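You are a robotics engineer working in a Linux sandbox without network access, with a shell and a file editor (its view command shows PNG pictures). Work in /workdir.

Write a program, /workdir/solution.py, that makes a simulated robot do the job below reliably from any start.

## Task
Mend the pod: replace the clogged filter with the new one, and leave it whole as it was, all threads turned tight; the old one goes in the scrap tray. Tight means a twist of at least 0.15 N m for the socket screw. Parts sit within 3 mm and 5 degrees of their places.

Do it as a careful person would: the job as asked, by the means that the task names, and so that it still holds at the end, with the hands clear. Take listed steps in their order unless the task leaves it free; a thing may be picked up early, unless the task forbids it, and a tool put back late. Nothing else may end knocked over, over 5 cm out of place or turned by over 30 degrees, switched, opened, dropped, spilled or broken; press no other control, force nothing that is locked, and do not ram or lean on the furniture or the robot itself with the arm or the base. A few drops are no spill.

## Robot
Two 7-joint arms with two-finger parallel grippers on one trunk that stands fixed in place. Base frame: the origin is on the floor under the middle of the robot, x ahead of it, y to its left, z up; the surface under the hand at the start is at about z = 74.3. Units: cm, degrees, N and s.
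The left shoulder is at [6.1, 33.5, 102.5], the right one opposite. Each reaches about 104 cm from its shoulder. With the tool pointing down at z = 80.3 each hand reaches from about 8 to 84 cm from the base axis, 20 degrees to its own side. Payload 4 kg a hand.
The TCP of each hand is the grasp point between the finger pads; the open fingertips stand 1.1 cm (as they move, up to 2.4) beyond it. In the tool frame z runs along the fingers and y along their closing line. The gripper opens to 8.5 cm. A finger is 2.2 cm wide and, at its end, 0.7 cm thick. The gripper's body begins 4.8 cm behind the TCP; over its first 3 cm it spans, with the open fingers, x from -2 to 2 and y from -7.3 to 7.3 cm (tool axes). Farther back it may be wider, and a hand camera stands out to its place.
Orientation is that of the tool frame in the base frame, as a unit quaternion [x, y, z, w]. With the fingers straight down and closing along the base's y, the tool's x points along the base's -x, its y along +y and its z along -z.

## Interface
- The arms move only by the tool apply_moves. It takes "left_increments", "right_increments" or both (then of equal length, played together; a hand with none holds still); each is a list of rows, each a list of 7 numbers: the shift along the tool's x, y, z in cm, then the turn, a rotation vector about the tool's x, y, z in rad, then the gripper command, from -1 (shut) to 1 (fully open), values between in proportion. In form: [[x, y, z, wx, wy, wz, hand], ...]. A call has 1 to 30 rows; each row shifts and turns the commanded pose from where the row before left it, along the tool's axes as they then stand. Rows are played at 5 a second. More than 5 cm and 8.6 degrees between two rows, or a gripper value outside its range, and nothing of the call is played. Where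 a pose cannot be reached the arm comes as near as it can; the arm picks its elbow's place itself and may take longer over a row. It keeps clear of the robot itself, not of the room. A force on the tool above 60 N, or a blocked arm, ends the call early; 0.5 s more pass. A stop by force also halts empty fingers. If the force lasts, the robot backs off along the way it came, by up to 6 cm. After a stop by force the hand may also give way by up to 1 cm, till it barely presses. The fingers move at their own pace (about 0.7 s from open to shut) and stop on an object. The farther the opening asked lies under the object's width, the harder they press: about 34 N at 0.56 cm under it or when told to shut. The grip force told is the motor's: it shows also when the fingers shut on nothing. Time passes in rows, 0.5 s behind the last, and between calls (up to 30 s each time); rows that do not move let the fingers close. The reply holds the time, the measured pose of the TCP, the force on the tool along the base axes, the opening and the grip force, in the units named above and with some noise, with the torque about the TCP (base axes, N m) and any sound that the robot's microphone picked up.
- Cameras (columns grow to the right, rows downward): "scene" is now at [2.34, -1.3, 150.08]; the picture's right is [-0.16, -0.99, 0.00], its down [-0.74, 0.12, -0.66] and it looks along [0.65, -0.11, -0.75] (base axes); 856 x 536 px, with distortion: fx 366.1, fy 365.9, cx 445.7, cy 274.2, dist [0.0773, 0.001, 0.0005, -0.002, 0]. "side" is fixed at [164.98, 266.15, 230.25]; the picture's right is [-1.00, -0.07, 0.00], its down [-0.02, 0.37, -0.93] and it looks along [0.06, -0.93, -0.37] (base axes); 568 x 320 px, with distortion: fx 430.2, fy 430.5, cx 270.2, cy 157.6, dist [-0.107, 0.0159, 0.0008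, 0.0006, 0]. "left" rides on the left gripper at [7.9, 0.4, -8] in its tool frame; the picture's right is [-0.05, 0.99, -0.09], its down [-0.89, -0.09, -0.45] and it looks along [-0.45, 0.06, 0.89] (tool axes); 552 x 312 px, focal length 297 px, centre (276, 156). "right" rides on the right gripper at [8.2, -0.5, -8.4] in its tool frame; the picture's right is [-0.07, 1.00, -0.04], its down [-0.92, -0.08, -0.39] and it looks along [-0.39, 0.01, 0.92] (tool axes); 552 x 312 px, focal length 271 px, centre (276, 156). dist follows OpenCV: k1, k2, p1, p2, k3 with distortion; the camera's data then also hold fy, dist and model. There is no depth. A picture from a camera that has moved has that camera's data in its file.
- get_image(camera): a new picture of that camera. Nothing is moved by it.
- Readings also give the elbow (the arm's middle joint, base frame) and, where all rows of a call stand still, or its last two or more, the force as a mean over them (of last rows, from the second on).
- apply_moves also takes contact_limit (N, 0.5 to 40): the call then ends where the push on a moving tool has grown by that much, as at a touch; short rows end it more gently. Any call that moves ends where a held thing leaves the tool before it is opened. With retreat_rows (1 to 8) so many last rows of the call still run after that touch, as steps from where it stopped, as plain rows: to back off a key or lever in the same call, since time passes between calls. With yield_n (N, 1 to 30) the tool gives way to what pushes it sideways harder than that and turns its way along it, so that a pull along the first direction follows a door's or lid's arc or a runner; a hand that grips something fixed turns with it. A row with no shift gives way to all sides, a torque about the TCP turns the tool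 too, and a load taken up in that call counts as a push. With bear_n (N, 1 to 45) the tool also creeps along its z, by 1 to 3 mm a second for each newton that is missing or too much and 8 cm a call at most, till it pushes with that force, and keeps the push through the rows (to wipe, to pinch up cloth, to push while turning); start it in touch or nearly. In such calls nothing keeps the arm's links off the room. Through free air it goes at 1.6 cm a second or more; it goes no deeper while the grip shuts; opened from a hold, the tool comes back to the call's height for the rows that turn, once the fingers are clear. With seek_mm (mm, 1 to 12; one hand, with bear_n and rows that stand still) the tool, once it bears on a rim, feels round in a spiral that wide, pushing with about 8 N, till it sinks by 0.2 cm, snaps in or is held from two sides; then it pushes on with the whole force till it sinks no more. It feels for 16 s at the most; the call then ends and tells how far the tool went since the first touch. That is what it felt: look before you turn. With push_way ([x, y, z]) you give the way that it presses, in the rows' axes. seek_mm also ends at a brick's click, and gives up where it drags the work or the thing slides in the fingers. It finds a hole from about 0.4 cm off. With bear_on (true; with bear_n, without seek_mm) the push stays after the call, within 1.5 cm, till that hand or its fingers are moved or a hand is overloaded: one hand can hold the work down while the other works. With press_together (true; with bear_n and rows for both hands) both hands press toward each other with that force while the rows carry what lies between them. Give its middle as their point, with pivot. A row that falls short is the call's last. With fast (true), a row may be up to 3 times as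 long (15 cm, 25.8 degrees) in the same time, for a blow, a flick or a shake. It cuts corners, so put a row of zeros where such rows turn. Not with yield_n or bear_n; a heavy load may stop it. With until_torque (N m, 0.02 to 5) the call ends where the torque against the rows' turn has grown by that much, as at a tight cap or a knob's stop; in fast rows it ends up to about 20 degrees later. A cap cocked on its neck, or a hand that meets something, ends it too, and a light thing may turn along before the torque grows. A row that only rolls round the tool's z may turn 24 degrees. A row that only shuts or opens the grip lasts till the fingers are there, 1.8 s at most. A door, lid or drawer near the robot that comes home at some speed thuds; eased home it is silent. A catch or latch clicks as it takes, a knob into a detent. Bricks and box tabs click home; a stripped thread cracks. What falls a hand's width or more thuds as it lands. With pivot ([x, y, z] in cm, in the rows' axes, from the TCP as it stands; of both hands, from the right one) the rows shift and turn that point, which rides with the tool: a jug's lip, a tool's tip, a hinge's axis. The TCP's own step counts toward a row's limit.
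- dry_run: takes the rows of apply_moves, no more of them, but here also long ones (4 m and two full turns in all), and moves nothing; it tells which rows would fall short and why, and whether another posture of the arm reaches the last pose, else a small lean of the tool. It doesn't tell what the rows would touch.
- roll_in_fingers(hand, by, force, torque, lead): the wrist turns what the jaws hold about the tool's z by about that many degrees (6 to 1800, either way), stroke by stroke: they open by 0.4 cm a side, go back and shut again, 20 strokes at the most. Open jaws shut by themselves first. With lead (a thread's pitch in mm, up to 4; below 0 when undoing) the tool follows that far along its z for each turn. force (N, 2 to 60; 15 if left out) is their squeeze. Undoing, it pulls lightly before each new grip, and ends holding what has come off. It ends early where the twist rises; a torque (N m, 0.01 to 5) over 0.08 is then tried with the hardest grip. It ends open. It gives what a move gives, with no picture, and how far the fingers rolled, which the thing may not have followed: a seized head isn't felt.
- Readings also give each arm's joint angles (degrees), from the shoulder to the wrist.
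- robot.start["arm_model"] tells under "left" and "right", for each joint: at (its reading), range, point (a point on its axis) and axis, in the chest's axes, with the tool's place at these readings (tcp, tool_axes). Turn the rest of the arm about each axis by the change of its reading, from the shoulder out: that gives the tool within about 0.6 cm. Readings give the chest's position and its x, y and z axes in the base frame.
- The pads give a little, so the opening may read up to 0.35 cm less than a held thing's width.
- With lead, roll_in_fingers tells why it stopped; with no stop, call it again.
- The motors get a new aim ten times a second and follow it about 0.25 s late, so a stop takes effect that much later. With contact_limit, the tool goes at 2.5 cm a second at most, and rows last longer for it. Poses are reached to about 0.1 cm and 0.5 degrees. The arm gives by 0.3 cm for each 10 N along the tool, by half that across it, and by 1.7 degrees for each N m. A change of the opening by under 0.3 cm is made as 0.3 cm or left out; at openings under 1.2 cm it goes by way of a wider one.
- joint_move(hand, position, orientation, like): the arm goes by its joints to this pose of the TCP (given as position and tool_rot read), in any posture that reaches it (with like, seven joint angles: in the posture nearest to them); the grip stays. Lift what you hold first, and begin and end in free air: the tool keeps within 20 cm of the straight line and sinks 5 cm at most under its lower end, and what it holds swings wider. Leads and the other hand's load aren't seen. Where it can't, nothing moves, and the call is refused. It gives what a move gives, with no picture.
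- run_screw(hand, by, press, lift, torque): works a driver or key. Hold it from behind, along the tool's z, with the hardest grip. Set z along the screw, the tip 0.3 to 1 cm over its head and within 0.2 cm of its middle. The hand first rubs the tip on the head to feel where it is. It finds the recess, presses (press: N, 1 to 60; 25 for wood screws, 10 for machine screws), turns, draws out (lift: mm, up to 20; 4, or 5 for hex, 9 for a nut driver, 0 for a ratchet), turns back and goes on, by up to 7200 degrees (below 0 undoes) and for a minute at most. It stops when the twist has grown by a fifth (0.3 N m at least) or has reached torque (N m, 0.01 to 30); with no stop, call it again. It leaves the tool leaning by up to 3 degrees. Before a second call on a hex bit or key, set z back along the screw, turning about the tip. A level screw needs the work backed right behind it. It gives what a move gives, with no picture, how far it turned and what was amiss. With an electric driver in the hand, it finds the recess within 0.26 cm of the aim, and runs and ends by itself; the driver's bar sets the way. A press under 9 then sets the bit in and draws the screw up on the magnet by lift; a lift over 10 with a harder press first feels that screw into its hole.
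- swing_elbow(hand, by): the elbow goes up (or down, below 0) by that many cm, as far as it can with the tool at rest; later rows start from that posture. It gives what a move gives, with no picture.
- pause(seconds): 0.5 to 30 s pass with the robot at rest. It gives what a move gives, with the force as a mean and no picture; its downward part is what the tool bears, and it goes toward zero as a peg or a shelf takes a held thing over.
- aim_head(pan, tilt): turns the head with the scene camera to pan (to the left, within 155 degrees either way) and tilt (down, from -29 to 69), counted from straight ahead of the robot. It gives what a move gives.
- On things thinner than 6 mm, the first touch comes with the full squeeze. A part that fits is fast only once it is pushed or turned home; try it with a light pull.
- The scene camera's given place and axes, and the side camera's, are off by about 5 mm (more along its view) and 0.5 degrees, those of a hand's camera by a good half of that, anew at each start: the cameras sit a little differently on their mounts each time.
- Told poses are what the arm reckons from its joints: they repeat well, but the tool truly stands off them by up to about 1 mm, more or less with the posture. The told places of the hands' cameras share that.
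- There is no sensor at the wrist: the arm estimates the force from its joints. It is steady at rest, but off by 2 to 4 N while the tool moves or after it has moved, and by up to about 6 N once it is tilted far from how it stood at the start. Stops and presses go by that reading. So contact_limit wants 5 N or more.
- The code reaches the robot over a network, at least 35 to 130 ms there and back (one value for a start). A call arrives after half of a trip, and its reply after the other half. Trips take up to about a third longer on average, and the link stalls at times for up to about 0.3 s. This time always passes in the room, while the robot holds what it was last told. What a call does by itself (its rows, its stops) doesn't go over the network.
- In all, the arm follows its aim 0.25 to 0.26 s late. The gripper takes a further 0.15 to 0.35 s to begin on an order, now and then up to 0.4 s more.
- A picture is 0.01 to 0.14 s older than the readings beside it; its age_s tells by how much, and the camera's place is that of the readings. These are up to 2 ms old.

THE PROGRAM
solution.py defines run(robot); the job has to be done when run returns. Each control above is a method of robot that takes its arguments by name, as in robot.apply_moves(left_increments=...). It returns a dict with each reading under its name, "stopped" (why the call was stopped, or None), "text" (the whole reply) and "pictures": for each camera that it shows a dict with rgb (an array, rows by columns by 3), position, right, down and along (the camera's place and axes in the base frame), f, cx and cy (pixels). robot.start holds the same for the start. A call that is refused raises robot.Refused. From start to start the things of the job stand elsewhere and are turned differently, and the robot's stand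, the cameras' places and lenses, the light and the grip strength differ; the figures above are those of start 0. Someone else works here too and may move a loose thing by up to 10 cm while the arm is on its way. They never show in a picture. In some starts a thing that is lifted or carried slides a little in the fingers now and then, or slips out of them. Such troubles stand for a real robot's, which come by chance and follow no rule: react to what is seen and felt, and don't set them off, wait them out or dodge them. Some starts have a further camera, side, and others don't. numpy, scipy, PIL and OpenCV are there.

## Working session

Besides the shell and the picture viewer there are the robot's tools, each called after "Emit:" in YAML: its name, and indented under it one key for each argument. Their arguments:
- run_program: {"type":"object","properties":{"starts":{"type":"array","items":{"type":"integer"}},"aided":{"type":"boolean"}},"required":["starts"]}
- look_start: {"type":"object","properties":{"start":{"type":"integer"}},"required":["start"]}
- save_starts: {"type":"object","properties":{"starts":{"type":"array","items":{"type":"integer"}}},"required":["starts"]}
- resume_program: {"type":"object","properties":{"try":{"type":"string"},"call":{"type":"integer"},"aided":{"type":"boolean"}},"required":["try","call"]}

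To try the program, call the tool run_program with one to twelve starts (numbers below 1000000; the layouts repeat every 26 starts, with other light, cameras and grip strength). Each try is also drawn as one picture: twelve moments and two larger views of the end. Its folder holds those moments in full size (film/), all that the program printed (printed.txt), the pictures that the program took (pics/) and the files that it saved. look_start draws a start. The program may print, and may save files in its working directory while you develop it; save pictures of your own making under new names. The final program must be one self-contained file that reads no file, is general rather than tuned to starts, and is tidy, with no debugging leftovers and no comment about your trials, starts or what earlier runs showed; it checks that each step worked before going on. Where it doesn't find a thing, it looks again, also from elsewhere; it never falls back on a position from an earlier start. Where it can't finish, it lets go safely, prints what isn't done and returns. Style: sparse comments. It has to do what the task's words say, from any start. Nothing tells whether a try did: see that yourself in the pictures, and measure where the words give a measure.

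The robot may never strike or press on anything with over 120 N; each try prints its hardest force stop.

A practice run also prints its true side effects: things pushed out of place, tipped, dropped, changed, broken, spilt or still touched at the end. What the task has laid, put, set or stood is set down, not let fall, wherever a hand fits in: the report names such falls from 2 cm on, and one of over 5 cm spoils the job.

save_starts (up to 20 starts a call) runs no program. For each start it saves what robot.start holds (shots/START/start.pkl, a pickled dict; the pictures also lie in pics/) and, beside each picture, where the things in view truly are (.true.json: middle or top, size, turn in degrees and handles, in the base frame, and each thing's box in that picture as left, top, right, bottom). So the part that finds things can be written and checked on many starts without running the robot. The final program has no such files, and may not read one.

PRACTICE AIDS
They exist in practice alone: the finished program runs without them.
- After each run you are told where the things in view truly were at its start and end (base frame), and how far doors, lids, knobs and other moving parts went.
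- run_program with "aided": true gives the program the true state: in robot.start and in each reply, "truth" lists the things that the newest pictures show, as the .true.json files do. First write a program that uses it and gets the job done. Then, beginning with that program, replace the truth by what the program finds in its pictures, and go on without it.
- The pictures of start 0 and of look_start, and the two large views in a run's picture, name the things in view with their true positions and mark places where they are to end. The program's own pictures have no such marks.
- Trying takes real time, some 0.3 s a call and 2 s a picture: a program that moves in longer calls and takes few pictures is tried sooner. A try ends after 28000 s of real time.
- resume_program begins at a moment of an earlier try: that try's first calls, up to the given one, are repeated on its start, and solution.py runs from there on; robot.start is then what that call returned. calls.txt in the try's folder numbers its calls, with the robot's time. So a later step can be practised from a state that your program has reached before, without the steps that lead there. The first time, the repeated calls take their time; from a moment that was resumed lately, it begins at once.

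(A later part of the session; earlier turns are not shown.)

```bash
cd /workdir && wc -l src/*.py && cat src/a_geometry.py src/b_vision.py src/c_things.py
```

```text
   70 src/a_geometry.py
  228 src/b_vision.py
  125 src/c_things.py
  238 src/d_arm.py
  172 src/e_bench.py
  389 src/f_handling.py
  314 src/g_job.py
  204 src/old_vision.py
   52 src/z_dev.py
 1792 total
"""Replaces the clogged filter of the vacuum pod. Lengths in cm, angles in degrees; poses are 4 x 4 matrices."""
from collections import namedtuple
from contextlib import suppress
from copy import copy
from functools import cache
from itertools import product

import cv2
import numpy as np
from scipy.spatial import ConvexHull
from scipy.spatial.transform import Rotation

X, Y, Z = np.eye(3)


# ---------------------------------------------------------------- geometry

def shift(x=0.0, y=0.0, z=0.0):
    pose = np.eye(4)
    pose[:3, 3] = x, y, z
    return pose


def turn(vector):
    pose = np.eye(4)
    pose[:3, :3] = cv2.Rodrigues(np.radians(np.asarray(vector, float)))[0]
    return pose


def turn_of(pose):
    return np.degrees(Rotation.from_matrix(pose[:3, :3]).as_rotvec())


def turn_about(point, vector):
    return shift(*point) @ turn(vector) @ shift(*-np.asarray(point))


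def upright(point, yaw=0.0):
    return shift(*point) @ turn(Z * yaw)


def nudge(step):
    return shift(*step[:3]) @ turn(step[3:])


def step_of(pose):
    return np.r_[pose[:3, 3], turn_of(pose)]


def carry(pose, points):
    return np.asarray(points) @ pose[:3, :3].T + pose[:3, 3]


def place_of(pose):
    return pose[:3, 3].copy()


def yaw_of(pose):
    return np.degrees(np.arctan2(-pose[0, 1], pose[1, 1]))


def tilt_of(pose):
    return np.degrees(np.arccos(np.clip(pose[2, 2], -1, 1)))


def wrap(angle, period=360.0):
    return (angle + period / 2) % period - period / 2


inv, norm = np.linalg.inv, np.linalg.norm
from a_geometry import *
# ---------------------------------------------------------------- shapes and their edges in pictures

def block(half_x, half_y, low, high):
    return np.array(list(product((-half_x, half_x), (-half_y, half_y), (low, high))), float)


def circle(diameter, z, y=0.0, sides=24):
    angles = np.arange(sides) * 2 * np.pi / sides
    radius = diameter / 2 / np.cos(np.pi / sides)
    return np.c_[radius * np.cos(angles), y + radius * np.sin(angles), np.full(sides, z)]


def drum(diameter, low, high, y=0.0, sides=24):
    return np.r_[circle(diameter, low, y, sides), circle(diameter, high, y, sides)]


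def grid(half, step):
    ticks = np.arange(-round(half / step), round(half / step) + 1) * step
    return np.array([(x, y, 0.0) for x in ticks for y in ticks])


class Shape:
    """Convex solids, and outlines on their upward faces, as points along their edges. Bulk only takes up room."""

    def __init__(self, solids, outlines=(), spacing=0.5, bulk=()):
        self.solids = [*solids, *bulk]
        self.corners = np.concatenate(self.solids)
        self.middle = (solids[0].min(0) + solids[0].max(0)) / 2
        self.core = self.middle + 0.75 * (solids[0] - self.middle)
        self.size = norm(np.ptp(self.corners, axis=0))
        hulls = [ConvexHull(corners) for corners in self.solids]
        self.planes = [np.unique(hull.equations.round(6), axis=0) for hull in hulls]
        edges = [(a, b, Z, Z, True) for loop in outlines for a, b in zip(loop, np.roll(loop, 1, 0))]
        for corners, hull in zip(solids, hulls):
            for i, others in enumerate(hull.neighbors):
                for j in others[others > i]:
                    first, second = hull.equations[[i, j], :3]
                    if first @ second < 0.9999:
                        a, b = corners[np.intersect1d(hull.simplices[i], hull.simplices[j])]
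                        edges.append((a, b, first, second, first @ second < 0.8))
        samples = []
        for a, b, first, second, sharp in edges:
            count = int(np.ceil(norm(b - a) / spacing))
            samples += [np.r_[a + (b - a) * (k + 0.5) / count, (b - a) / norm(b - a), first, second, sharp]
                        for k in range(count)]
        samples = np.array(samples)
        self.points, self.ways = samples[:, :3], samples[:, 3:6]
        self.faces, self.sharp = samples[:, 6:12].reshape(-1, 2, 3), samples[:, 12] > 0

    def distance(self, points, most=5.0):
        """About how far the nearest of the points is from the shape; negative inside."""
        near = points[((points > self.corners.min(0) - most) & (points < self.corners.max(0) + most)).all(1)]
        return min((near @ planes[:, :3].T + planes[:, 3]).max(1).min(initial=most) for planes in self.planes)

    def hides(self, points, eye):
        hidden = np.zeros(len(points), bool)
        for planes in self.planes:
            depth = points @ planes[:, :3].T + planes[:, 3] + 0.01
            slope = (eye - points) @ planes[:, :3].T + 1e-12
            crossing = -depth / slope
            enter = np.where(slope < 0, crossing, 0).max(1, initial=0)
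            hidden |= enter < np.where(slope > 0, crossing, 1).min(1, initial=1)
        return hidden

    def edges_from(self, eye):
        facing = np.einsum("ijk,ik->ij", self.faces, eye - self.points) > 0
        chosen = np.flatnonzero(np.where(self.sharp, facing.any(1), facing[:, 0] != facing[:, 1]))
        return chosen[~self.hides(self.points[chosen], eye)]


def gap(shape, pose, obstacles):
    """The room between a shape and the nearest of the (shape, pose) obstacles, up to 5 cm."""
    room = 5.0
    for other, other_pose in obstacles:
        relative = inv(other_pose) @ pose
        distance = other.distance(carry(relative, np.r_[shape.points, shape.corners]))
        if distance < 5:
            room = min(room, distance, shape.distance(carry(inv(relative), other.points)))
    return room


def sample(image, pixels):
    flat = pixels.clip(-99, 9999).reshape(len(pixels), -1, 2).astype(np.float32)
    return cv2.remap(image, flat, None, cv2.INTER_LINEAR).reshape(*pixels.shape[:-1], -1)


class View:
    """A picture, its camera's pose, and the (shape, pose) screens that may stand in the way."""

    def __init__(self, picture):
        self.rgb = picture["rgb"]  #DEV
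        self.image = cv2.GaussianBlur(picture["rgb"].astype(np.float32), (0, 0), 0.7)
        self.size = np.array(self.image.shape[1::-1])
        self.camera = shift(*picture["position"])
        axes = np.c_[picture["right"], picture["down"], picture["along"]]
        self.camera[:3, :3] = Rotation.from_matrix(axes).as_matrix()
        self.focal = np.array([picture["f"], picture.get("fy") or picture["f"]])
        self.centre = np.array([picture["cx"], picture["cy"]]) - 0.5
        self.lens = picture.get("dist")
        self.hands, self.screens, self.grains = [], [], {}

    def project(self, points, camera=None):
        local = carry(inv(self.camera if camera is None else camera), points)
        depth = np.maximum(local[..., 2], 0.5)
        x, y = local[..., 0] / depth, local[..., 1] / depth
        if self.lens is not None:
            k1, k2, p1, p2, k3 = self.lens[:5]
            r2 = np.minimum(x * x + y * y, 3)
            gain = 1 + r2 * (k1 + r2 * (k2 + r2 * k3))
            x, y = (x * gain + 2 * p1 * x * y + p2 * (r2 + 2 * x * x),
                    y * gain + 2 * p2 * x * y + p1 * (r2 + 2 * y * y))
        return np.stack([x, y], -1) * self.focal + self.centre

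    def on_level(self, pixels, z):
        flat = (np.asarray(pixels, float).reshape(-1, 2) - self.centre) / self.focal
        if self.lens is not None:
            flat = cv2.undistortPoints(flat[:, None], np.eye(3), np.asarray(self.lens, float))[:, 0]
        rays = np.c_[flat, np.ones(len(flat))] @ self.camera[:3, :3].T
        return place_of(self.camera) + rays * (z - self.camera[2, 3]) / np.minimum(rays[:, 2:], -0.01)

    def scale(self, pose):
        """Pixels to the centimetre at that place."""
        return self.focal[0] / max(carry(inv(self.camera), place_of(pose))[2], 5)

    def sees(self, points):
        pixels = self.project(points)
        free = ((pixels > 3) & (pixels < self.size - 4)).all(-1)
        for shape, pose in self.screens:
            back = inv(pose)
            free[free] = ~shape.hides(carry(back, points[free]), carry(back, place_of(self.camera)))
        return free

    def silhouette(self, corners):
        outline = cv2.convexHull(self.project(corners).clip(-9999, 9999).round().astype(np.int32))
        return cv2.fillConvexPoly(np.zeros(self.size[::-1], np.uint8), outline, 1)

    def edges(self, shape, pose):
        """The shape's visible edge points, their pixels and normals, and their share of those facing the camera."""
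        facing = shape.edges_from(carry(inv(pose), place_of(self.camera)))
        chosen = facing[self.sees(carry(pose, shape.points[facing]))]
        points = shape.points[chosen]
        pixels = self.project(carry(pose, points))
        along = self.project(carry(pose, points + 0.01 * shape.ways[chosen])) - pixels
        normals = along[:, ::-1] * [1, -1] / (norm(along, axis=1, keepdims=True) + 1e-12)
        return points, pixels, normals, len(chosen) / max(len(facing), 1)

    def grain(self, blur):
        """Edge direction at each pixel as a doubled angle; its length is near 1 on a clear edge."""
        if blur not in self.grains:
            if blur:
                self.grains[blur] = cv2.GaussianBlur(self.grain(0), (0, 0), blur)
            else:
                log = np.log(self.image + 25)
                gx, gy = cv2.Scharr(log, -1, 1, 0) / 32, cv2.Scharr(log, -1, 0, 1) / 32
                xx, xy, yy = (gx * gx).sum(2), (gx * gy).sum(2), (gy * gy).sum(2)
                self.grains[0] = np.dstack([xx - yy, 2 * xy]) / (xx + yy + 0.05 ** 2)[..., None]
        return self.grains[blur]

    def slide(self, shape, pose, offsets, blur=0):
        """How well the edges match (0 to 1) for the best of the pose's copies shifted by the offsets, and that copy."""
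        points, _, normals, share = self.edges(shape, pose)
        if len(points) < 12:
            return 0.0, pose
        every = len(points) * len(offsets) // 200000 + 1
        across, down = normals[::every].T
        grain = sample(self.grain(round(blur)), self.project(carry(pose, points[::every]) + offsets[:, None]))
        scores = (grain * np.c_[across ** 2 - down ** 2, 2 * across * down]).sum(2).mean(1) * min(1.0, share / 0.4)
        return scores.max(), shift(*offsets[scores.argmax()]) @ pose

    def match(self, shape, pose):
        return self.slide(shape, pose, np.zeros((1, 3)))[0]

    def nearest_edges(self, pixels, normals, reach):
        """Offset along each normal to the likeliest edge, and how clear that edge is."""
        steps = np.arange(-np.ceil(reach) - 1, np.ceil(reach) + 1.1, 0.5)
        lines = pixels[:, None] + steps[:, None] * normals[:, None]
        side = (normals[:, ::-1] * [1, -1])[:, None]
        profile = sum(sample(self.image, (lines + k * side).clip(0, self.size - 1)) for k in (-1, 0, 1)) / 3
        slope = norm(profile[:, 2:] - profile[:, :-2], axis=2)
        before, here, after = slope[:, :-2], slope[:, 1:-1], slope[:, 2:]
        contrast = here / (profile[:, 2:-2].mean(2) + 25)
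        clear = np.where((here >= before) & (here > after), contrast ** 2 / (contrast ** 2 + 0.07 ** 2), 0)
        best = np.arange(len(pixels)), np.argmax(clear * np.exp(-(steps[2:-2] / reach) ** 2), 1)
        peak = (before - after)[best] / np.minimum((before - 2 * here + after)[best], -1e-6)
        return steps[2:-2][best[1]] + 0.25 * peak.clip(-1, 1), clear[best]

    def hues(self, table):
        """Redness, blueness and brightness of each pixel, as logarithms and relative to the table top."""
        spots = self.on_level(list(product(range(5, self.size[0], 12), range(5, self.size[1], 12))), table)
        spots = spots[self.sees(spots) & within_work(spots)]
        red, green, blue = np.log(self.image + 12).transpose(2, 0, 1)
        hues = np.dstack([red - green, blue - green, green])
        return hues - np.median(sample(hues, self.project(spots)) if len(spots) else hues.reshape(-1, 3), 0)


def within_work(points):
    return (points[..., 0] > 38) & (abs(points[..., 1]) < 72) & (norm(points[..., :2] * [1, 0.8], axis=-1) < 105)


def fit(views, shape, pose, freedom, frame=None, reach=6):
    """Moves the pose until the shape's edges lie on those that the pictures show within reach pixels.

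    freedom holds the expected errors along and about the axes of frame, by default a level one at the pose.
    """
    frame = shift(*place_of(pose)) if frame is None else frame
    pose = inv(frame) @ pose
    ways = np.diag(freedom)[np.flatnonzero(freedom)]
    state = np.zeros(len(ways))
    for reach in np.geomspace(max(reach, 2), 1.5, 4 + int(2 * np.log(max(reach, 2)))):
        now = frame @ nudge(state @ ways) @ pose
        nearby = [frame @ nudge(state @ ways + 1e-3 * way) @ pose for way in ways]
        rows = []
        for view in views:
            points, pixels, normals, _ = view.edges(shape, now)
            if len(points):
                slopes = [((view.project(carry(near, points)) - pixels) * normals).sum(1) * 1e3 for near in nearby]
                rows.append(np.array([*view.nearest_edges(pixels, normals, reach), *slopes]))
        if not rows:
            break
        rows = np.concatenate(rows, 1)
        offsets, clear, slopes = rows[0], rows[1], rows[2:]
        step = np.zeros(len(ways))
        for _ in range(4):
            weighted = slopes * clear / (1 + ((step @ slopes - offsets) / (0.5 * reach)) ** 2) ** 2
            step = np.linalg.solve(weighted @ slopes.T + np.eye(len(ways)), weighted @ offsets - state)
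        state += step
    return frame @ nudge(state @ ways) @ pose
from b_vision import *
# ---------------------------------------------------------------- the gripper and the things of the job

SCREW_Y, SHANK, SCREW_TOP, SOCKET, LEAD, THREAD = 6.32, 1.3, 2.1, 0.5, 0.125, 0.5  # THREAD is the engaged length
FILTER_SEAT, PLATE_SEAT, VALVE_SEAT, FLANGE, POD_TOP = 4.6, 6.2, 7.1, 0.8, 9.45
RACK_HOLES, KEY_FLOOR, SCREW_FLOOR, RACK_TOP, TRAY_FLOOR = (4.5, -1.0, -5.0), 0.6, 4.1, 5.0, 0.4
WIDE = 8.5


def tips(width):
    """How far the fingertips stand beyond the TCP at this opening."""
    return np.sqrt(5.7 ** 2 - (width / 2 - 0.55) ** 2) - 3.25


def mirrored(points):
    return np.array([(side * x, y, z) for x, y, z in points for side in (-1, 1)])


@cache
def gripper(width):
    tip, inner = tips(width), width / 2
    finger = mirrored((x, y, z) for x, outer, z in ((0.7, inner + 0.75, tip), (1.15, inner + 1.1, tip - 0.4),
                                                    (1.4, inner + 3.2, tip - 4), (2, 7.3, -4.8)) for y in (inner, outer))
    camera = block(3.5, 3, -12.5, -7.5) + 7.5 * X
    return Shape([finger, finger * [1, -1, 1], block(2, 7.3, -7.8, -4.8), block(4, 4.6, -31, -7.8), camera], spacing=0.8)


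@cache
def fingers(width):
    return Shape(gripper(width).solids[:2], spacing=5)


PAD_OUTLINE = (1.093, -2.662), (1.093, 0.652), (0.964, 0.953), (0.663, 1.082)
OPEN_PADS = Shape([mirrored((x, side * y, z) for x, z in PAD_OUTLINE for y in layer)
                   for layer in ((4.287, 4.439), (4.439, 4.957)) for side in (-1, 1)], spacing=0.2)

FOOT = block(4.15, 12.95, 0, 1.95)
CLOSED_POD = Shape([block(2.585, 7.61, 1.95, 7.0), block(2.555, 4.76, 7.0, POD_TOP), FOOT])
BODY = Shape([block(2.59, 7.61, 1.95, PLATE_SEAT), FOOT] + [drum(0.58, PLATE_SEAT, 7.35, y, 12) for y in (-3.41, 3.41)],
             [circle(d, PLATE_SEAT, y, 16) for d in (1.3, 0.77) for y in (-SCREW_Y, SCREW_Y)])
PLATE = Shape([block(2.585, 7.61, 0, FLANGE), block(2.555, 4.76, FLANGE, 3.25)], spacing=0.4)
SCREW = Shape([drum(1.3, SHANK, SCREW_TOP, sides=16)], [circle(0.77, SCREW_TOP, sides=12)], 0.14,
              bulk=[drum(0.8, 0, SHANK, sides=8)])
FILTER = Shape([np.r_[drum(3.0, 2.28, 2.86), circle(2.72, 3.0)], drum(2.9, 0.55, 2.28),
                np.r_[circle(2.4, 0), circle(3.0, 0.55)]], [circle(1.66, 3.0)], 0.4)
VALVE = Shape([np.r_[drum(2.29, 0.55, 1.37), circle(2.0, 1.51)], drum(1.5, 0, 0.55, sides=12),
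               np.r_[drum(0.58, 1.51, 2.55, sides=12), circle(0.35, 2.8, sides=12)]], spacing=0.32)
HANDLE_SECTION = [(a * y, b * z) for y, z in ((1.1, 0.71), (0.71, 1.1)) for a in (-1, 1) for b in (-1, 1)]
KEY = Shape([mirrored((x, k * y, 10.3 + k * z) for x, k in ((3.42, 1), (3.81, 0.65)) for y, z in HANDLE_SECTION),
             drum(0.66, 0, 9.2, sides=12)], spacing=0.3)
RACK = Shape([block(2.5, 7.0, 0, RACK_TOP)], [circle(0.82, RACK_TOP, y, 12) for y in RACK_HOLES])

Grip = namedtuple("Grip", "pose width opening squeeze")


def downward(yaw=0.0, pitch=0.0):
    return turn(Z * yaw) @ turn(Y * -pitch) @ turn(X * 180)


def pinches(height, depth, width, yaws, pitches, corner=0.0, squeeze=None):
    """Grips on a thing's axis at this height and this far behind the fingertips, when pitched nearer a pad's corner."""
    return [Grip(shift(z=height) @ downward(yaw, pitch)
                 @ shift(x=corner * np.clip(pitch / 25, -1, 1), z=depth - tips(width)),
                 width, min(width + 1.6, WIDE), width - 0.55 if squeeze is None else squeeze)
            for yaw in yaws for pitch in sorted({side * p for p in pitches for side in (-1, 1)})]


def resting(shape, vector):
    return shift(z=-carry(turn(vector), shape.corners)[:, 2].min()) @ turn(vector)


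class Thing:
    """A part with its colour test, the ways it can lie and be held, and where it is (None while not known)."""

    def __init__(self, name, shape, tint, grips=(), lying=(), is_round=False):
        self.name, self.shape, self.tint, self.grips, self.is_round = name, shape, tint, grips, is_round
        self.rests = [np.eye(4)] + [resting(shape, vector) for vector in lying]
        self.pose = self.last_seen = self.origin = None

    def spins(self, pose):
        return self.is_round and abs(pose[2, 2]) > 0.9

    def lose(self):
        self.last_seen, self.pose = self.pose, None


def is_green(red, blue, light):
    return red < -0.3


def is_grey_green(red, blue, light):
    return (red < -0.16) & (red > -0.45) & (light < 0.1)


def is_red(red, blue, light):
    return (red > 0.35) & (blue > -0.3)


def is_white(red, blue, light):
    return (blue - red > 0.09) & (red > -0.24) & (light > -0.8)


def is_yellow(red, blue, light):
    return blue < -0.2


def is_brown(red, blue, light):
    return (red - blue > 0.12) & (red > 0.04) & (red < 0.45)


def is_steel(red, blue, light):
    return (blue - red > 0.07) & (red > -0.35)


def is_table(red, blue, light):
    return (abs(red) < 0.08) & (blue < 0.08) & (blue > -0.25) & (light > -0.5)


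AROUND, LEANS, STEEP = range(0, 360, 30), (0, 12, 24, 36), (50, 65, 115, 130, 145, 160)
FILTER_GRIPS = pinches(2.5, 0.6, 3.0, AROUND, LEANS, 0.5) + pinches(1.6, 0.6, 3.0, AROUND, STEEP)
VALVE_GRIPS = pinches(1.35, 0.6, 2.3, AROUND, LEANS, 0.5) + pinches(1.35, 0.5, 2.3, AROUND, (48, 60), 0.6)
PLATE_GRIPS = pinches(2.0, 1.3, 5.2, (90, -90), LEANS)
SCREW_GRIPS = pinches(1.7, 0.45, 1.3, AROUND, LEANS + (48,), 0.6)
KEY_GRIPS = pinches(10.3, 2.1, 2.2, (0, 180), LEANS + (44,), squeeze=0.0)
KEY_END_GRIPS = pinches(10.3, 0.3, 7.6, (90, -90), (35, 50, 65), squeeze=0.0)
```

```bash
cd /workdir && cat src/d_arm.py src/e_bench.py
```

```text
from c_things import *
# ---------------------------------------------------------------- the arms

class Mishap(Exception):
    """A step did not work and may be tried again."""


class Resistance(Mishap):
    """The hand met something on a slow move."""


class Fast(Mishap):
    """A thing could not be lifted."""


class Stuck(Exception):
    """The job cannot go on."""


HOME, STRAIGHT = (-30, 5, 0, 88, 0, 87, 0), (0, 2, 0, 90, 0, 88, 0)
FLIP = turn(X * 180)


def sunflower(count, pitch=0.06):
    """Level offsets that cover a growing disc evenly, beginning in its middle."""
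    k = np.arange(count)
    return pitch * np.sqrt(k)[:, None] * np.c_[np.cos(2.4 * k), np.sin(2.4 * k), 0 * k]


class Link:
    """The robot and its latest readings."""

    def __init__(self, robot):
        self.robot, self.reply = robot, robot.start

    def call(self, control, **arguments):
        self.reply = getattr(self.robot, control)(**arguments)

    def view(self, camera):
        return View(self.robot.get_image(camera=camera)["pictures"][camera])


class Arm:
    """Tracks the commanded pose (aim) of one hand, and the pose (hold) of what it holds in the tool's frame."""

    def __init__(self, link, side):
        self.link, self.side = link, side
        self.model = link.reply["arm_model"][side]
        self.chest = np.array(link.reply["chest position"], float)
        joints = np.array(self.model["point"], float)
        shoulder = np.r_[joints[0, :2], joints[1, 2]]
        self.shoulder = self.chest + shoulder
        self.upper, self.fore = norm(joints[3] - shoulder), norm(joints[5] - joints[3])
        self.hand = norm(joints[5] - self.model["tcp"])
        self.reach = self.upper + self.fore - 1.2
        self.bias, self.mount, self.calibrated = np.zeros(3), np.eye(4), False
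        self.aim, self.opening = self.pose, WIDE
        self.camera = inv(self.pose) @ View(link.reply["pictures"][side]).camera
        self.home = self.pose_at(HOME)
        self.held = self.grip = self.hold = self.seen_hold = None

    def read(self, name):
        return self.link.reply[f"{self.side}_{name}"]

    @property
    def pose(self):
        pose = shift(*(self.read("position") + self.bias))
        pose[:3, :3] = Rotation.from_quat(self.read("tool_rot")).as_matrix()
        return pose

    @property
    def width(self):
        return round(self.read("gripper_width"), 1)

    @property
    def pads(self):
        return self.pose @ shift(z=tips(self.width) - 1.2)

    def pose_at(self, angles):
        pose = shift(*self.model["tcp"])
        pose[:3, :3] = Rotation.from_matrix(np.transpose(self.model["tool_axes"])).as_matrix()
        for i in reversed(range(7)):
            change = angles[i] - self.model["at"][i]
            pose = turn_about(self.model["point"][i], np.multiply(self.model["axis"][i], change)) @ pose
        return shift(*self.chest) @ pose

    def take_posture(self, angles):
        pose = self.pose_at(angles)
        self.link.call("joint_move", hand=self.side, position=place_of(pose).tolist(), like=list(angles),
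                       orientation=Rotation.from_matrix(pose[:3, :3]).as_quat().tolist())
        self.aim = self.pose

    def unfold(self):
        """Goes to the rest posture, in which all joints are well within their ranges."""
        for detour in ([], [STRAIGHT], [(np.add(self.model["at"], STRAIGHT) / 2).tolist(), STRAIGHT]):
            try:
                for angles in detour + [HOME]:
                    self.take_posture(angles)
                return
            except self.link.robot.Refused:
                note("posture refused")  #DEV
                continue
        self.move([self.home])

    def wrist(self, pose):
        return pose[:3, 3] - self.hand * pose[:3, 2] - self.shoulder

    def attitude(self, pose):
        """The tool's lean from straight down as a rotation vector, the arm's bearing, and the tool's twist from it."""
        x, y, z = pose[:3, 2]
        lean = np.array([y, -x, 0]) * np.degrees(np.arccos(min(1, max(-1, -z)))) / (np.hypot(x, y) + 1e-12)
        bearing = np.degrees(np.arctan2(*self.wrist(pose)[1::-1]))
        return lean, bearing, wrap(yaw_of(turn(-lean) @ pose @ FLIP) - bearing)

    def strain(self, pose):
        """How awkward the pose is for the arm with its elbow up; infinite where it is out of range."""
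        wrist = self.wrist(pose)
        span = norm(wrist)
        if not 32 < span < self.reach or pose[2, 2] > -0.15:
            return np.inf
        lean, bearing, twist = self.attitude(pose)
        slope = (np.arcsin(wrist[2] / span)
                 - np.arccos((span ** 2 + self.fore ** 2 - self.upper ** 2) / (2 * span * self.fore)))
        forearm = np.r_[wrist[:2] / norm(wrist[:2]) * np.cos(slope), np.sin(slope)]
        bend = np.degrees(np.arccos(min(1, forearm @ pose[:3, 2])))
        if abs(twist) > 150 or bend > 110:
            return np.inf
        return ((norm(lean) / 25) ** 2 + (twist / 120) ** 2 + (bearing / 50) ** 2
                + max(0, span - self.reach + 2.5) ** 2 / 4 + max(0, 25 - bend) ** 2 / 25)

    def play(self, poses, stride=4.0, swing=8.4, **options):
        """Leads the tool through the poses. Returns whether it ran without a stop."""
        rows = []
        for pose in poses:
            change = inv(self.aim) @ pose
            way, vector = place_of(change), turn_of(change)
            count = int(max(norm(way) / stride, norm(vector) / swing)) + 1
            rows += [[*(way / count @ turn(vector * k / count)[:3, :3]), *np.radians(vector / count),
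                      2 * self.opening / WIDE - 1] for k in range(count)]
            self.aim = pose
        for first in range(0, len(rows), 30):
            options[f"{self.side}_increments"] = np.round(rows[first:first + 30], 7).tolist()
            self.link.call("apply_moves", **options)
            stopped = self.link.reply["stopped"] or ""
            cut_short = bool(stopped) or "out of reach" in self.link.reply["text"]
            trace(self, options)  #DEV
            if cut_short:
                self.aim = self.pose
            if self.held:
                self.held.pose = self.pose @ self.hold
                if "left the tool" in stopped or self.width < self.grip.width - 0.45:
                    thing, self.held = self.held, None
                    thing.lose()
                    raise Mishap(f"the {thing.name} slipped out of the fingers")
            if cut_short:
                return False
        return True

    def move(self, poses, **options):
        """A move through free air, after which the reading tells something about the commanded pose."""
        whole = self.play(poses, **options)
        lag = step_of(inv(self.aim) @ self.pose)
        if not whole or norm(lag[:3]) > 0.7:
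            raise Mishap(f"the {self.side} arm was stopped on its way")
        self.aim = self.aim @ nudge(lag / 2)

    def creep(self, pose, force=9):
        """A slow move that yields at a touch. A stop counts only if a light push meets something too."""
        for _ in range(4):
            if self.play([pose], stride=0.5, contact_limit=force):
                self.aim = self.aim @ nudge(step_of(inv(self.aim) @ self.pose) / 2)
                return
            before = self.pose
            way = place_of(pose) - place_of(before)
            if norm(way) < 0.3:
                return
            self.play([shift(*way * min(1, 0.4 / norm(way))) @ before])
            if norm(place_of(self.pose) - place_of(before)) < 0.18:
                self.play([shift(*way * -0.3 / norm(way)) @ before])
                break
        raise Resistance(f"the {self.side} hand met resistance")

    def set_fingers(self, opening):
        self.opening = opening
        self.play([self.aim, self.aim])

    def feel(self, pose):
        """Lets the tool down until it bears, and lifts it again. Returns how far above the pose it bore."""
        for height in np.arange(0.5, -1.3, -0.25):
            self.play([shift(z=height) @ pose], stride=0.6)
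            left = self.pose[2, 3] - pose[2, 3]
            if left - height > 0.3:
                self.play([shift(z=2.5) @ pose], stride=1)
                note("felt", left, self.read("contact_force"))  #DEV
                return left
        raise Mishap(f"the {self.side} hand did not touch the pod")

    def lower(self, goal, height, pecks=slice(1)):
        """Lets the tool down to goal in short steps from that height. Returns whether it got there.

        Where it meets a rim it pecks around, most widely along the pads, where a held thing can have shifted.
        """
        likely = sorted(sunflower(200, 0.075), key=lambda offset: np.hypot(norm(offset), 1.5 * offset @ goal[:3, 1]))
        self.creep(shift(z=height) @ goal)
        for offset in likely[pecks]:
            self.play([shift(*offset + height * Z) @ goal])
            left = height
            while left - height < 0.3:
                height = max(height - 0.45, -0.25)
                self.play([shift(*offset + height * Z) @ goal])
                left = self.pose[2, 3] - goal[2, 3]
                if left < 0.22 and height < -0.1:
                    return True
            note("rim", left, offset)  #DEV
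            height = left + 0.15
            self.play([shift(*offset + (height + 0.2) * Z) @ goal])
        return False

    def view(self):
        view = self.link.view(self.side)
        view.camera = shift(*self.bias) @ view.camera @ self.mount
        view.hands = [(fingers(self.width), self.pose)]
        return view

    def calibrate(self, views):
        """Finds how the camera sits on its bracket from the open fingers in its pictures, and corrects those views."""
        own = [copy(view) for view in views]
        for view in own:
            view.camera, view.screens = inv(view.hands[0][1]) @ view.camera, []
        offsets = np.concatenate([grid(1.1, 0.1) + z * Z for z in np.arange(-1.2, 1.3, 0.3)]) @ own[0].camera[:3, :3].T
        _, seen = max((view.slide(OPEN_PADS, np.eye(4), offsets, 1) for view in own), key=lambda found: found[0])
        seen = fit(own, OPEN_PADS, seen, (0.5, 0.5, 0.5, 0.3, 0.3, 0.3), own[0].camera, reach=4)
        note("calibrated", step_of(inv(own[0].camera) @ inv(seen) @ own[0].camera), [v.match(OPEN_PADS, seen) for v in own])  #DEV
        if max(view.match(OPEN_PADS, seen) for view in own) < 0.4:
            raise Stuck(f"the {self.side} camera does not show the fingers")
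        self.mount, self.calibrated = inv(own[0].camera) @ inv(seen) @ own[0].camera, True
        for view in views:
            view.camera = view.camera @ self.mount
from d_arm import *
# ---------------------------------------------------------------- what stands where

SURE = 0.42  # the edge match from which a thing counts as seen


class Bench:
    """The table and the things on it, as far as the pictures have shown them."""

    def __init__(self):
        self.table = 74.3  # the nominal height, until the pod has been measured
        self.pod = Thing("pod", CLOSED_POD, is_green)
        self.rack = Thing("rack", RACK, is_grey_green)
        self.leaflet = Thing("leaflet", None, is_white)
        self.tray = Thing("scrap tray", None, is_red)
        self.key = Thing("hex key", KEY, is_yellow, KEY_GRIPS + KEY_END_GRIPS, [X * 86])
        self.key.rests[0] = shift(z=KEY_FLOOR)
        self.plate = Thing("suction plate", PLATE, is_green, PLATE_GRIPS)
        self.valve = Thing("touch valve", VALVE, is_yellow, VALVE_GRIPS, [Y * 90, Y * 124], True)
        self.old = Thing("clogged filter", FILTER, is_brown, FILTER_GRIPS, [Y * 90, Y * 180], True)
        self.new = Thing("new filter", FILTER, is_white, FILTER_GRIPS, [Y * 90, Y * 180], True)
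        self.screws = [Thing("socket screw", SCREW, is_steel, SCREW_GRIPS, [Y * 90, Y * 180], True) for _ in range(2)]
        self.things = [self.pod, self.rack, self.leaflet, self.tray, self.key, self.plate, self.valve, self.old, self.new,
                       *self.screws]
        self.overview = self.bare = None

    def obstacles(self, but=None):
        return [(thing.shape, thing.pose) for thing in self.things if thing.pose is not None and thing is not but]

    def room(self, shape, pose, but=None):
        return min(gap(shape, pose, self.obstacles(but)), carry(pose, shape.corners)[:, 2].min() - self.table)

    def clearing(self, thing, pose):
        """How far the thing has to rise from this pose to be free of all others."""
        return next((z for z in np.arange(0.4, 8, 0.2) if self.room(thing.shape, shift(z=z) @ pose, thing) > 0.3), 8)

    def register(self, view):
        """Shifts the view's camera so that the closed pod or the rack, whichever is under the key, shows where it is."""
        shape, pose = min((CLOSED_POD, self.pod.pose), (RACK, self.rack.pose),
                          key=lambda base: norm(place_of(base[1] - self.key.pose)))
        view.screens = view.hands + [(KEY, self.key.pose)]
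        seen = fit([view], shape, pose, (0.2, 0.2, 0.03, 0, 0, 0), view.camera, 5)
        note("reg", view.match(shape, seen), place_of(seen - pose))  #DEV
        view.camera = pose @ inv(seen) @ view.camera
        view.screens = view.hands + self.obstacles(but=self.key)

    def tinted(self, view, thing):
        view.screens = view.hands + self.obstacles(but=thing)
        return thing.tint(*view.hues(self.table).transpose(2, 0, 1)).astype(np.uint8)

    def settle(self, view, tinted, thing, pose, reach):
        """Fits a thing that rests on a level face. Returns how surely it is there, and its pose."""
        pose = fit([view], thing.shape, pose, (1, 1, 0, 0, 0, 0 if thing.spins(pose) else 8), reach=reach)
        core = carry(pose, thing.shape.core)
        core = core[view.sees(core)]
        coloured = len(core) and sample(tinted, view.project(core)).mean() > 0.3
        return view.match(thing.shape, pose) * coloured, pose

    def follow(self, view, thing):
        """Looks for the thing close to where it should be and updates its pose. Returns whether it is there."""
        tinted = self.tinted(view, thing)
        if thing is self.key and tilt_of(thing.pose) < 10:
            pose = fit([view], KEY, thing.pose, (0.01, 0.01, 0, 1, 1, 8), reach=12)
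            score = view.match(KEY, pose)
        else:
            slid = view.slide(thing.shape, thing.pose, grid(1.5, 1.5 / view.scale(thing.pose)), 1)[1]
            score, pose = best_of(self.settle(view, tinted, thing, guess, 5) for guess in (thing.pose, slid))
        note("follow", thing.name, score, step_of(inv(thing.pose) @ pose), show=(view, thing, pose))  #DEV
        if score > SURE:
            thing.pose = pose
        return score > SURE

    def blobs(self, view, tinted):
        """The patches of tinted pixels that no known thing accounts for, each as its pixels."""
        mask = cv2.medianBlur(tinted, 3)
        for shape, pose in view.screens:
            for solid in shape.solids:
                covered = view.silhouette(carry(pose, solid))
                if (covered & tinted).sum() > 0.25 * covered.sum():
                    mask &= 1 - cv2.dilate(covered, np.ones((5, 5), np.uint8))
        pixels = np.argwhere(mask)[:, ::-1]
        mask[tuple(pixels[~within_work(view.on_level(pixels, self.table))].T[::-1])] = 0
        _, labels, measures, _ = cv2.connectedComponentsWithStats(cv2.medianBlur(mask, 3))
        largest = 1 + np.argsort(-measures[1:, cv2.CC_STAT_AREA])[:10]
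        return [np.argwhere(labels == label)[:, ::-1] for label in largest]

    def spot(self, view, thing):
        """Looks for the thing anywhere in the picture and sets its pose. Returns whether it is there."""
        tinted, shape, found = self.tinted(view, thing), thing.shape, []
        blobs = self.blobs(view, tinted)
        if thing is self.tray:
            return any(self.outline_tray(view, blob) for blob in blobs)
        if thing.origin is not None:
            thing.pose = thing.origin
            if self.follow(view, thing):
                return True
            thing.pose = None
        for rest in thing.rests:
            level = self.table + carry(rest, shape.middle)[2]
            for blob in blobs:
                centre = view.on_level(blob.mean(0), level)[0]
                size = shape.size * view.scale(shift(*centre))
                if not 0.02 < len(blob) / size ** 2 < 1:
                    continue
                yaws = [0] if thing.spins(rest) else range(-90, 90 if tilt_of(rest) < 1 else 270, 10)
                poses = [upright(centre, yaw) @ shift(*-carry(rest, shape.middle)) @ rest for yaw in yaws]
                offsets = grid(1 + shape.size / 8, shape.size / 40)
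                guesses = sorted((view.slide(shape, pose, offsets, size / 80) for pose in poses), key=lambda g: -g[0])
                found += [self.settle(view, tinted, thing, pose, 2 + size / 30) for _, pose in guesses[:3]]
        others = self.obstacles(but=thing)
        found = [(score - 0.1 * (tilt_of(pose) > 1), pose) for score, pose in found
                 if score > SURE + 0.1 * bool(view.hands) and (thing in (self.key, self.rack) or gap(shape, pose, others) > -0.3)]
        score, pose = best_of(found + [(0, None)])
        note("spot", thing.name, sorted({round(f[0], 2) for f in found})[-3:], show=(view, thing, pose))  #DEV
        if score > SURE:
            was = np.eye(4) if thing.last_seen is None else thing.last_seen
            thing.pose = max(pose, pose @ turn(Z * 180), key=lambda twin: twin[:3, 0] @ was[:3, 0])
        return score > SURE

    def outline_tray(self, view, blob):
        hull = cv2.convexHull(blob.astype(np.int32))[:, 0]
        foot, rim = (view.on_level(hull, self.table + z)[:, :2].astype(np.float32) for z in (0.6, 2.9))
        area, outline = cv2.intersectConvexConvex(cv2.convexHull(foot), cv2.convexHull(rim))
        if area < 90:
            return False
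        centre, sides, yaw = cv2.minAreaRect(outline)
        note("tray", centre, sides, yaw, area / np.prod(sides))  #DEV
        if min(sides) < 9 or max(sides) > 16 or area < 0.85 * np.prod(sides):
            return False
        x, y = np.array(sides) / 2
        walls = [wall * [side, side, 1] for side in (-1, 1)
                 for wall in (block(0.15, y, 0, 3.1) + (x - 0.15) * X, block(x, 0.15, 0, 3.1) + (y - 0.15) * Y)]
        self.tray.shape, self.tray.pose = Shape([block(x, y, 0, TRAY_FLOOR)] + walls), upright((*centre, self.table), yaw)
        return True

    def survey(self, view):
        """Notes from a wide view where the table is bare and where the leaflet's board leans."""
        self.overview = view
        blobs = self.blobs(view, self.tinted(view, self.leaflet))
        self.bare = cv2.medianBlur(is_table(*view.hues(self.table).transpose(2, 0, 1)).astype(np.uint8), 5)
        feet = [(0, None)]
        for blob in blobs:
            lowest = blob[::-1][np.unique(blob[::-1, 0], return_index=True)[1]]
            spots = view.on_level(lowest, self.table)
            for yaw in np.arange(-40, 40, 0.5):
                frame = upright(place_of(self.pod.pose), yaw)
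                behind, along = carry(inv(frame), spots).T[:2]
                lines = (abs(behind[:, None] - behind) < 0.4) & (behind > 5) & (behind < 30) & (abs(along) < 40)
                line = lines[lines.sum(1).argmax()]
                if line.sum() > 15 * view.scale(frame):
                    feet.append((line.sum(), (frame @ shift(behind[line].mean()), along[line].min(), along[line].max())))
        if len(feet) > 1:
            self.leaflet.pose, *ends = best_of(feet)[1]
            self.leaflet.shape = Shape([np.array([(x, y, z) for x, z in ((0, 0), (19, 0), (17, 28)) for y in ends])])

    def free_places(self, thing, rest, near, count=8):
        """Poses on the bare table, near a point, with room for the thing and the fingers."""
        places = []
        spots = grid(60, 3) + (60, 0, self.table)
        for spot in sorted(spots[within_work(spots)], key=lambda spot: norm(spot - near) + 0.3 * spot[0]):
            pose = upright(spot, yaw_of(self.pod.pose)) @ rest
            corners = carry(pose, thing.shape.points[::5]) * (1, 1, 0) + self.table * Z
            around = self.overview.project(corners[:, None] + circle(5, 0, sides=8))
            if sample(self.bare, around).all() and gap(thing.shape, pose, self.obstacles(but=thing)) > 4.5:
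                places.append(pose)
                if len(places) == count:
                    break
        return places


def best_of(scored):
    return max(scored, key=lambda pair: pair[0])
```

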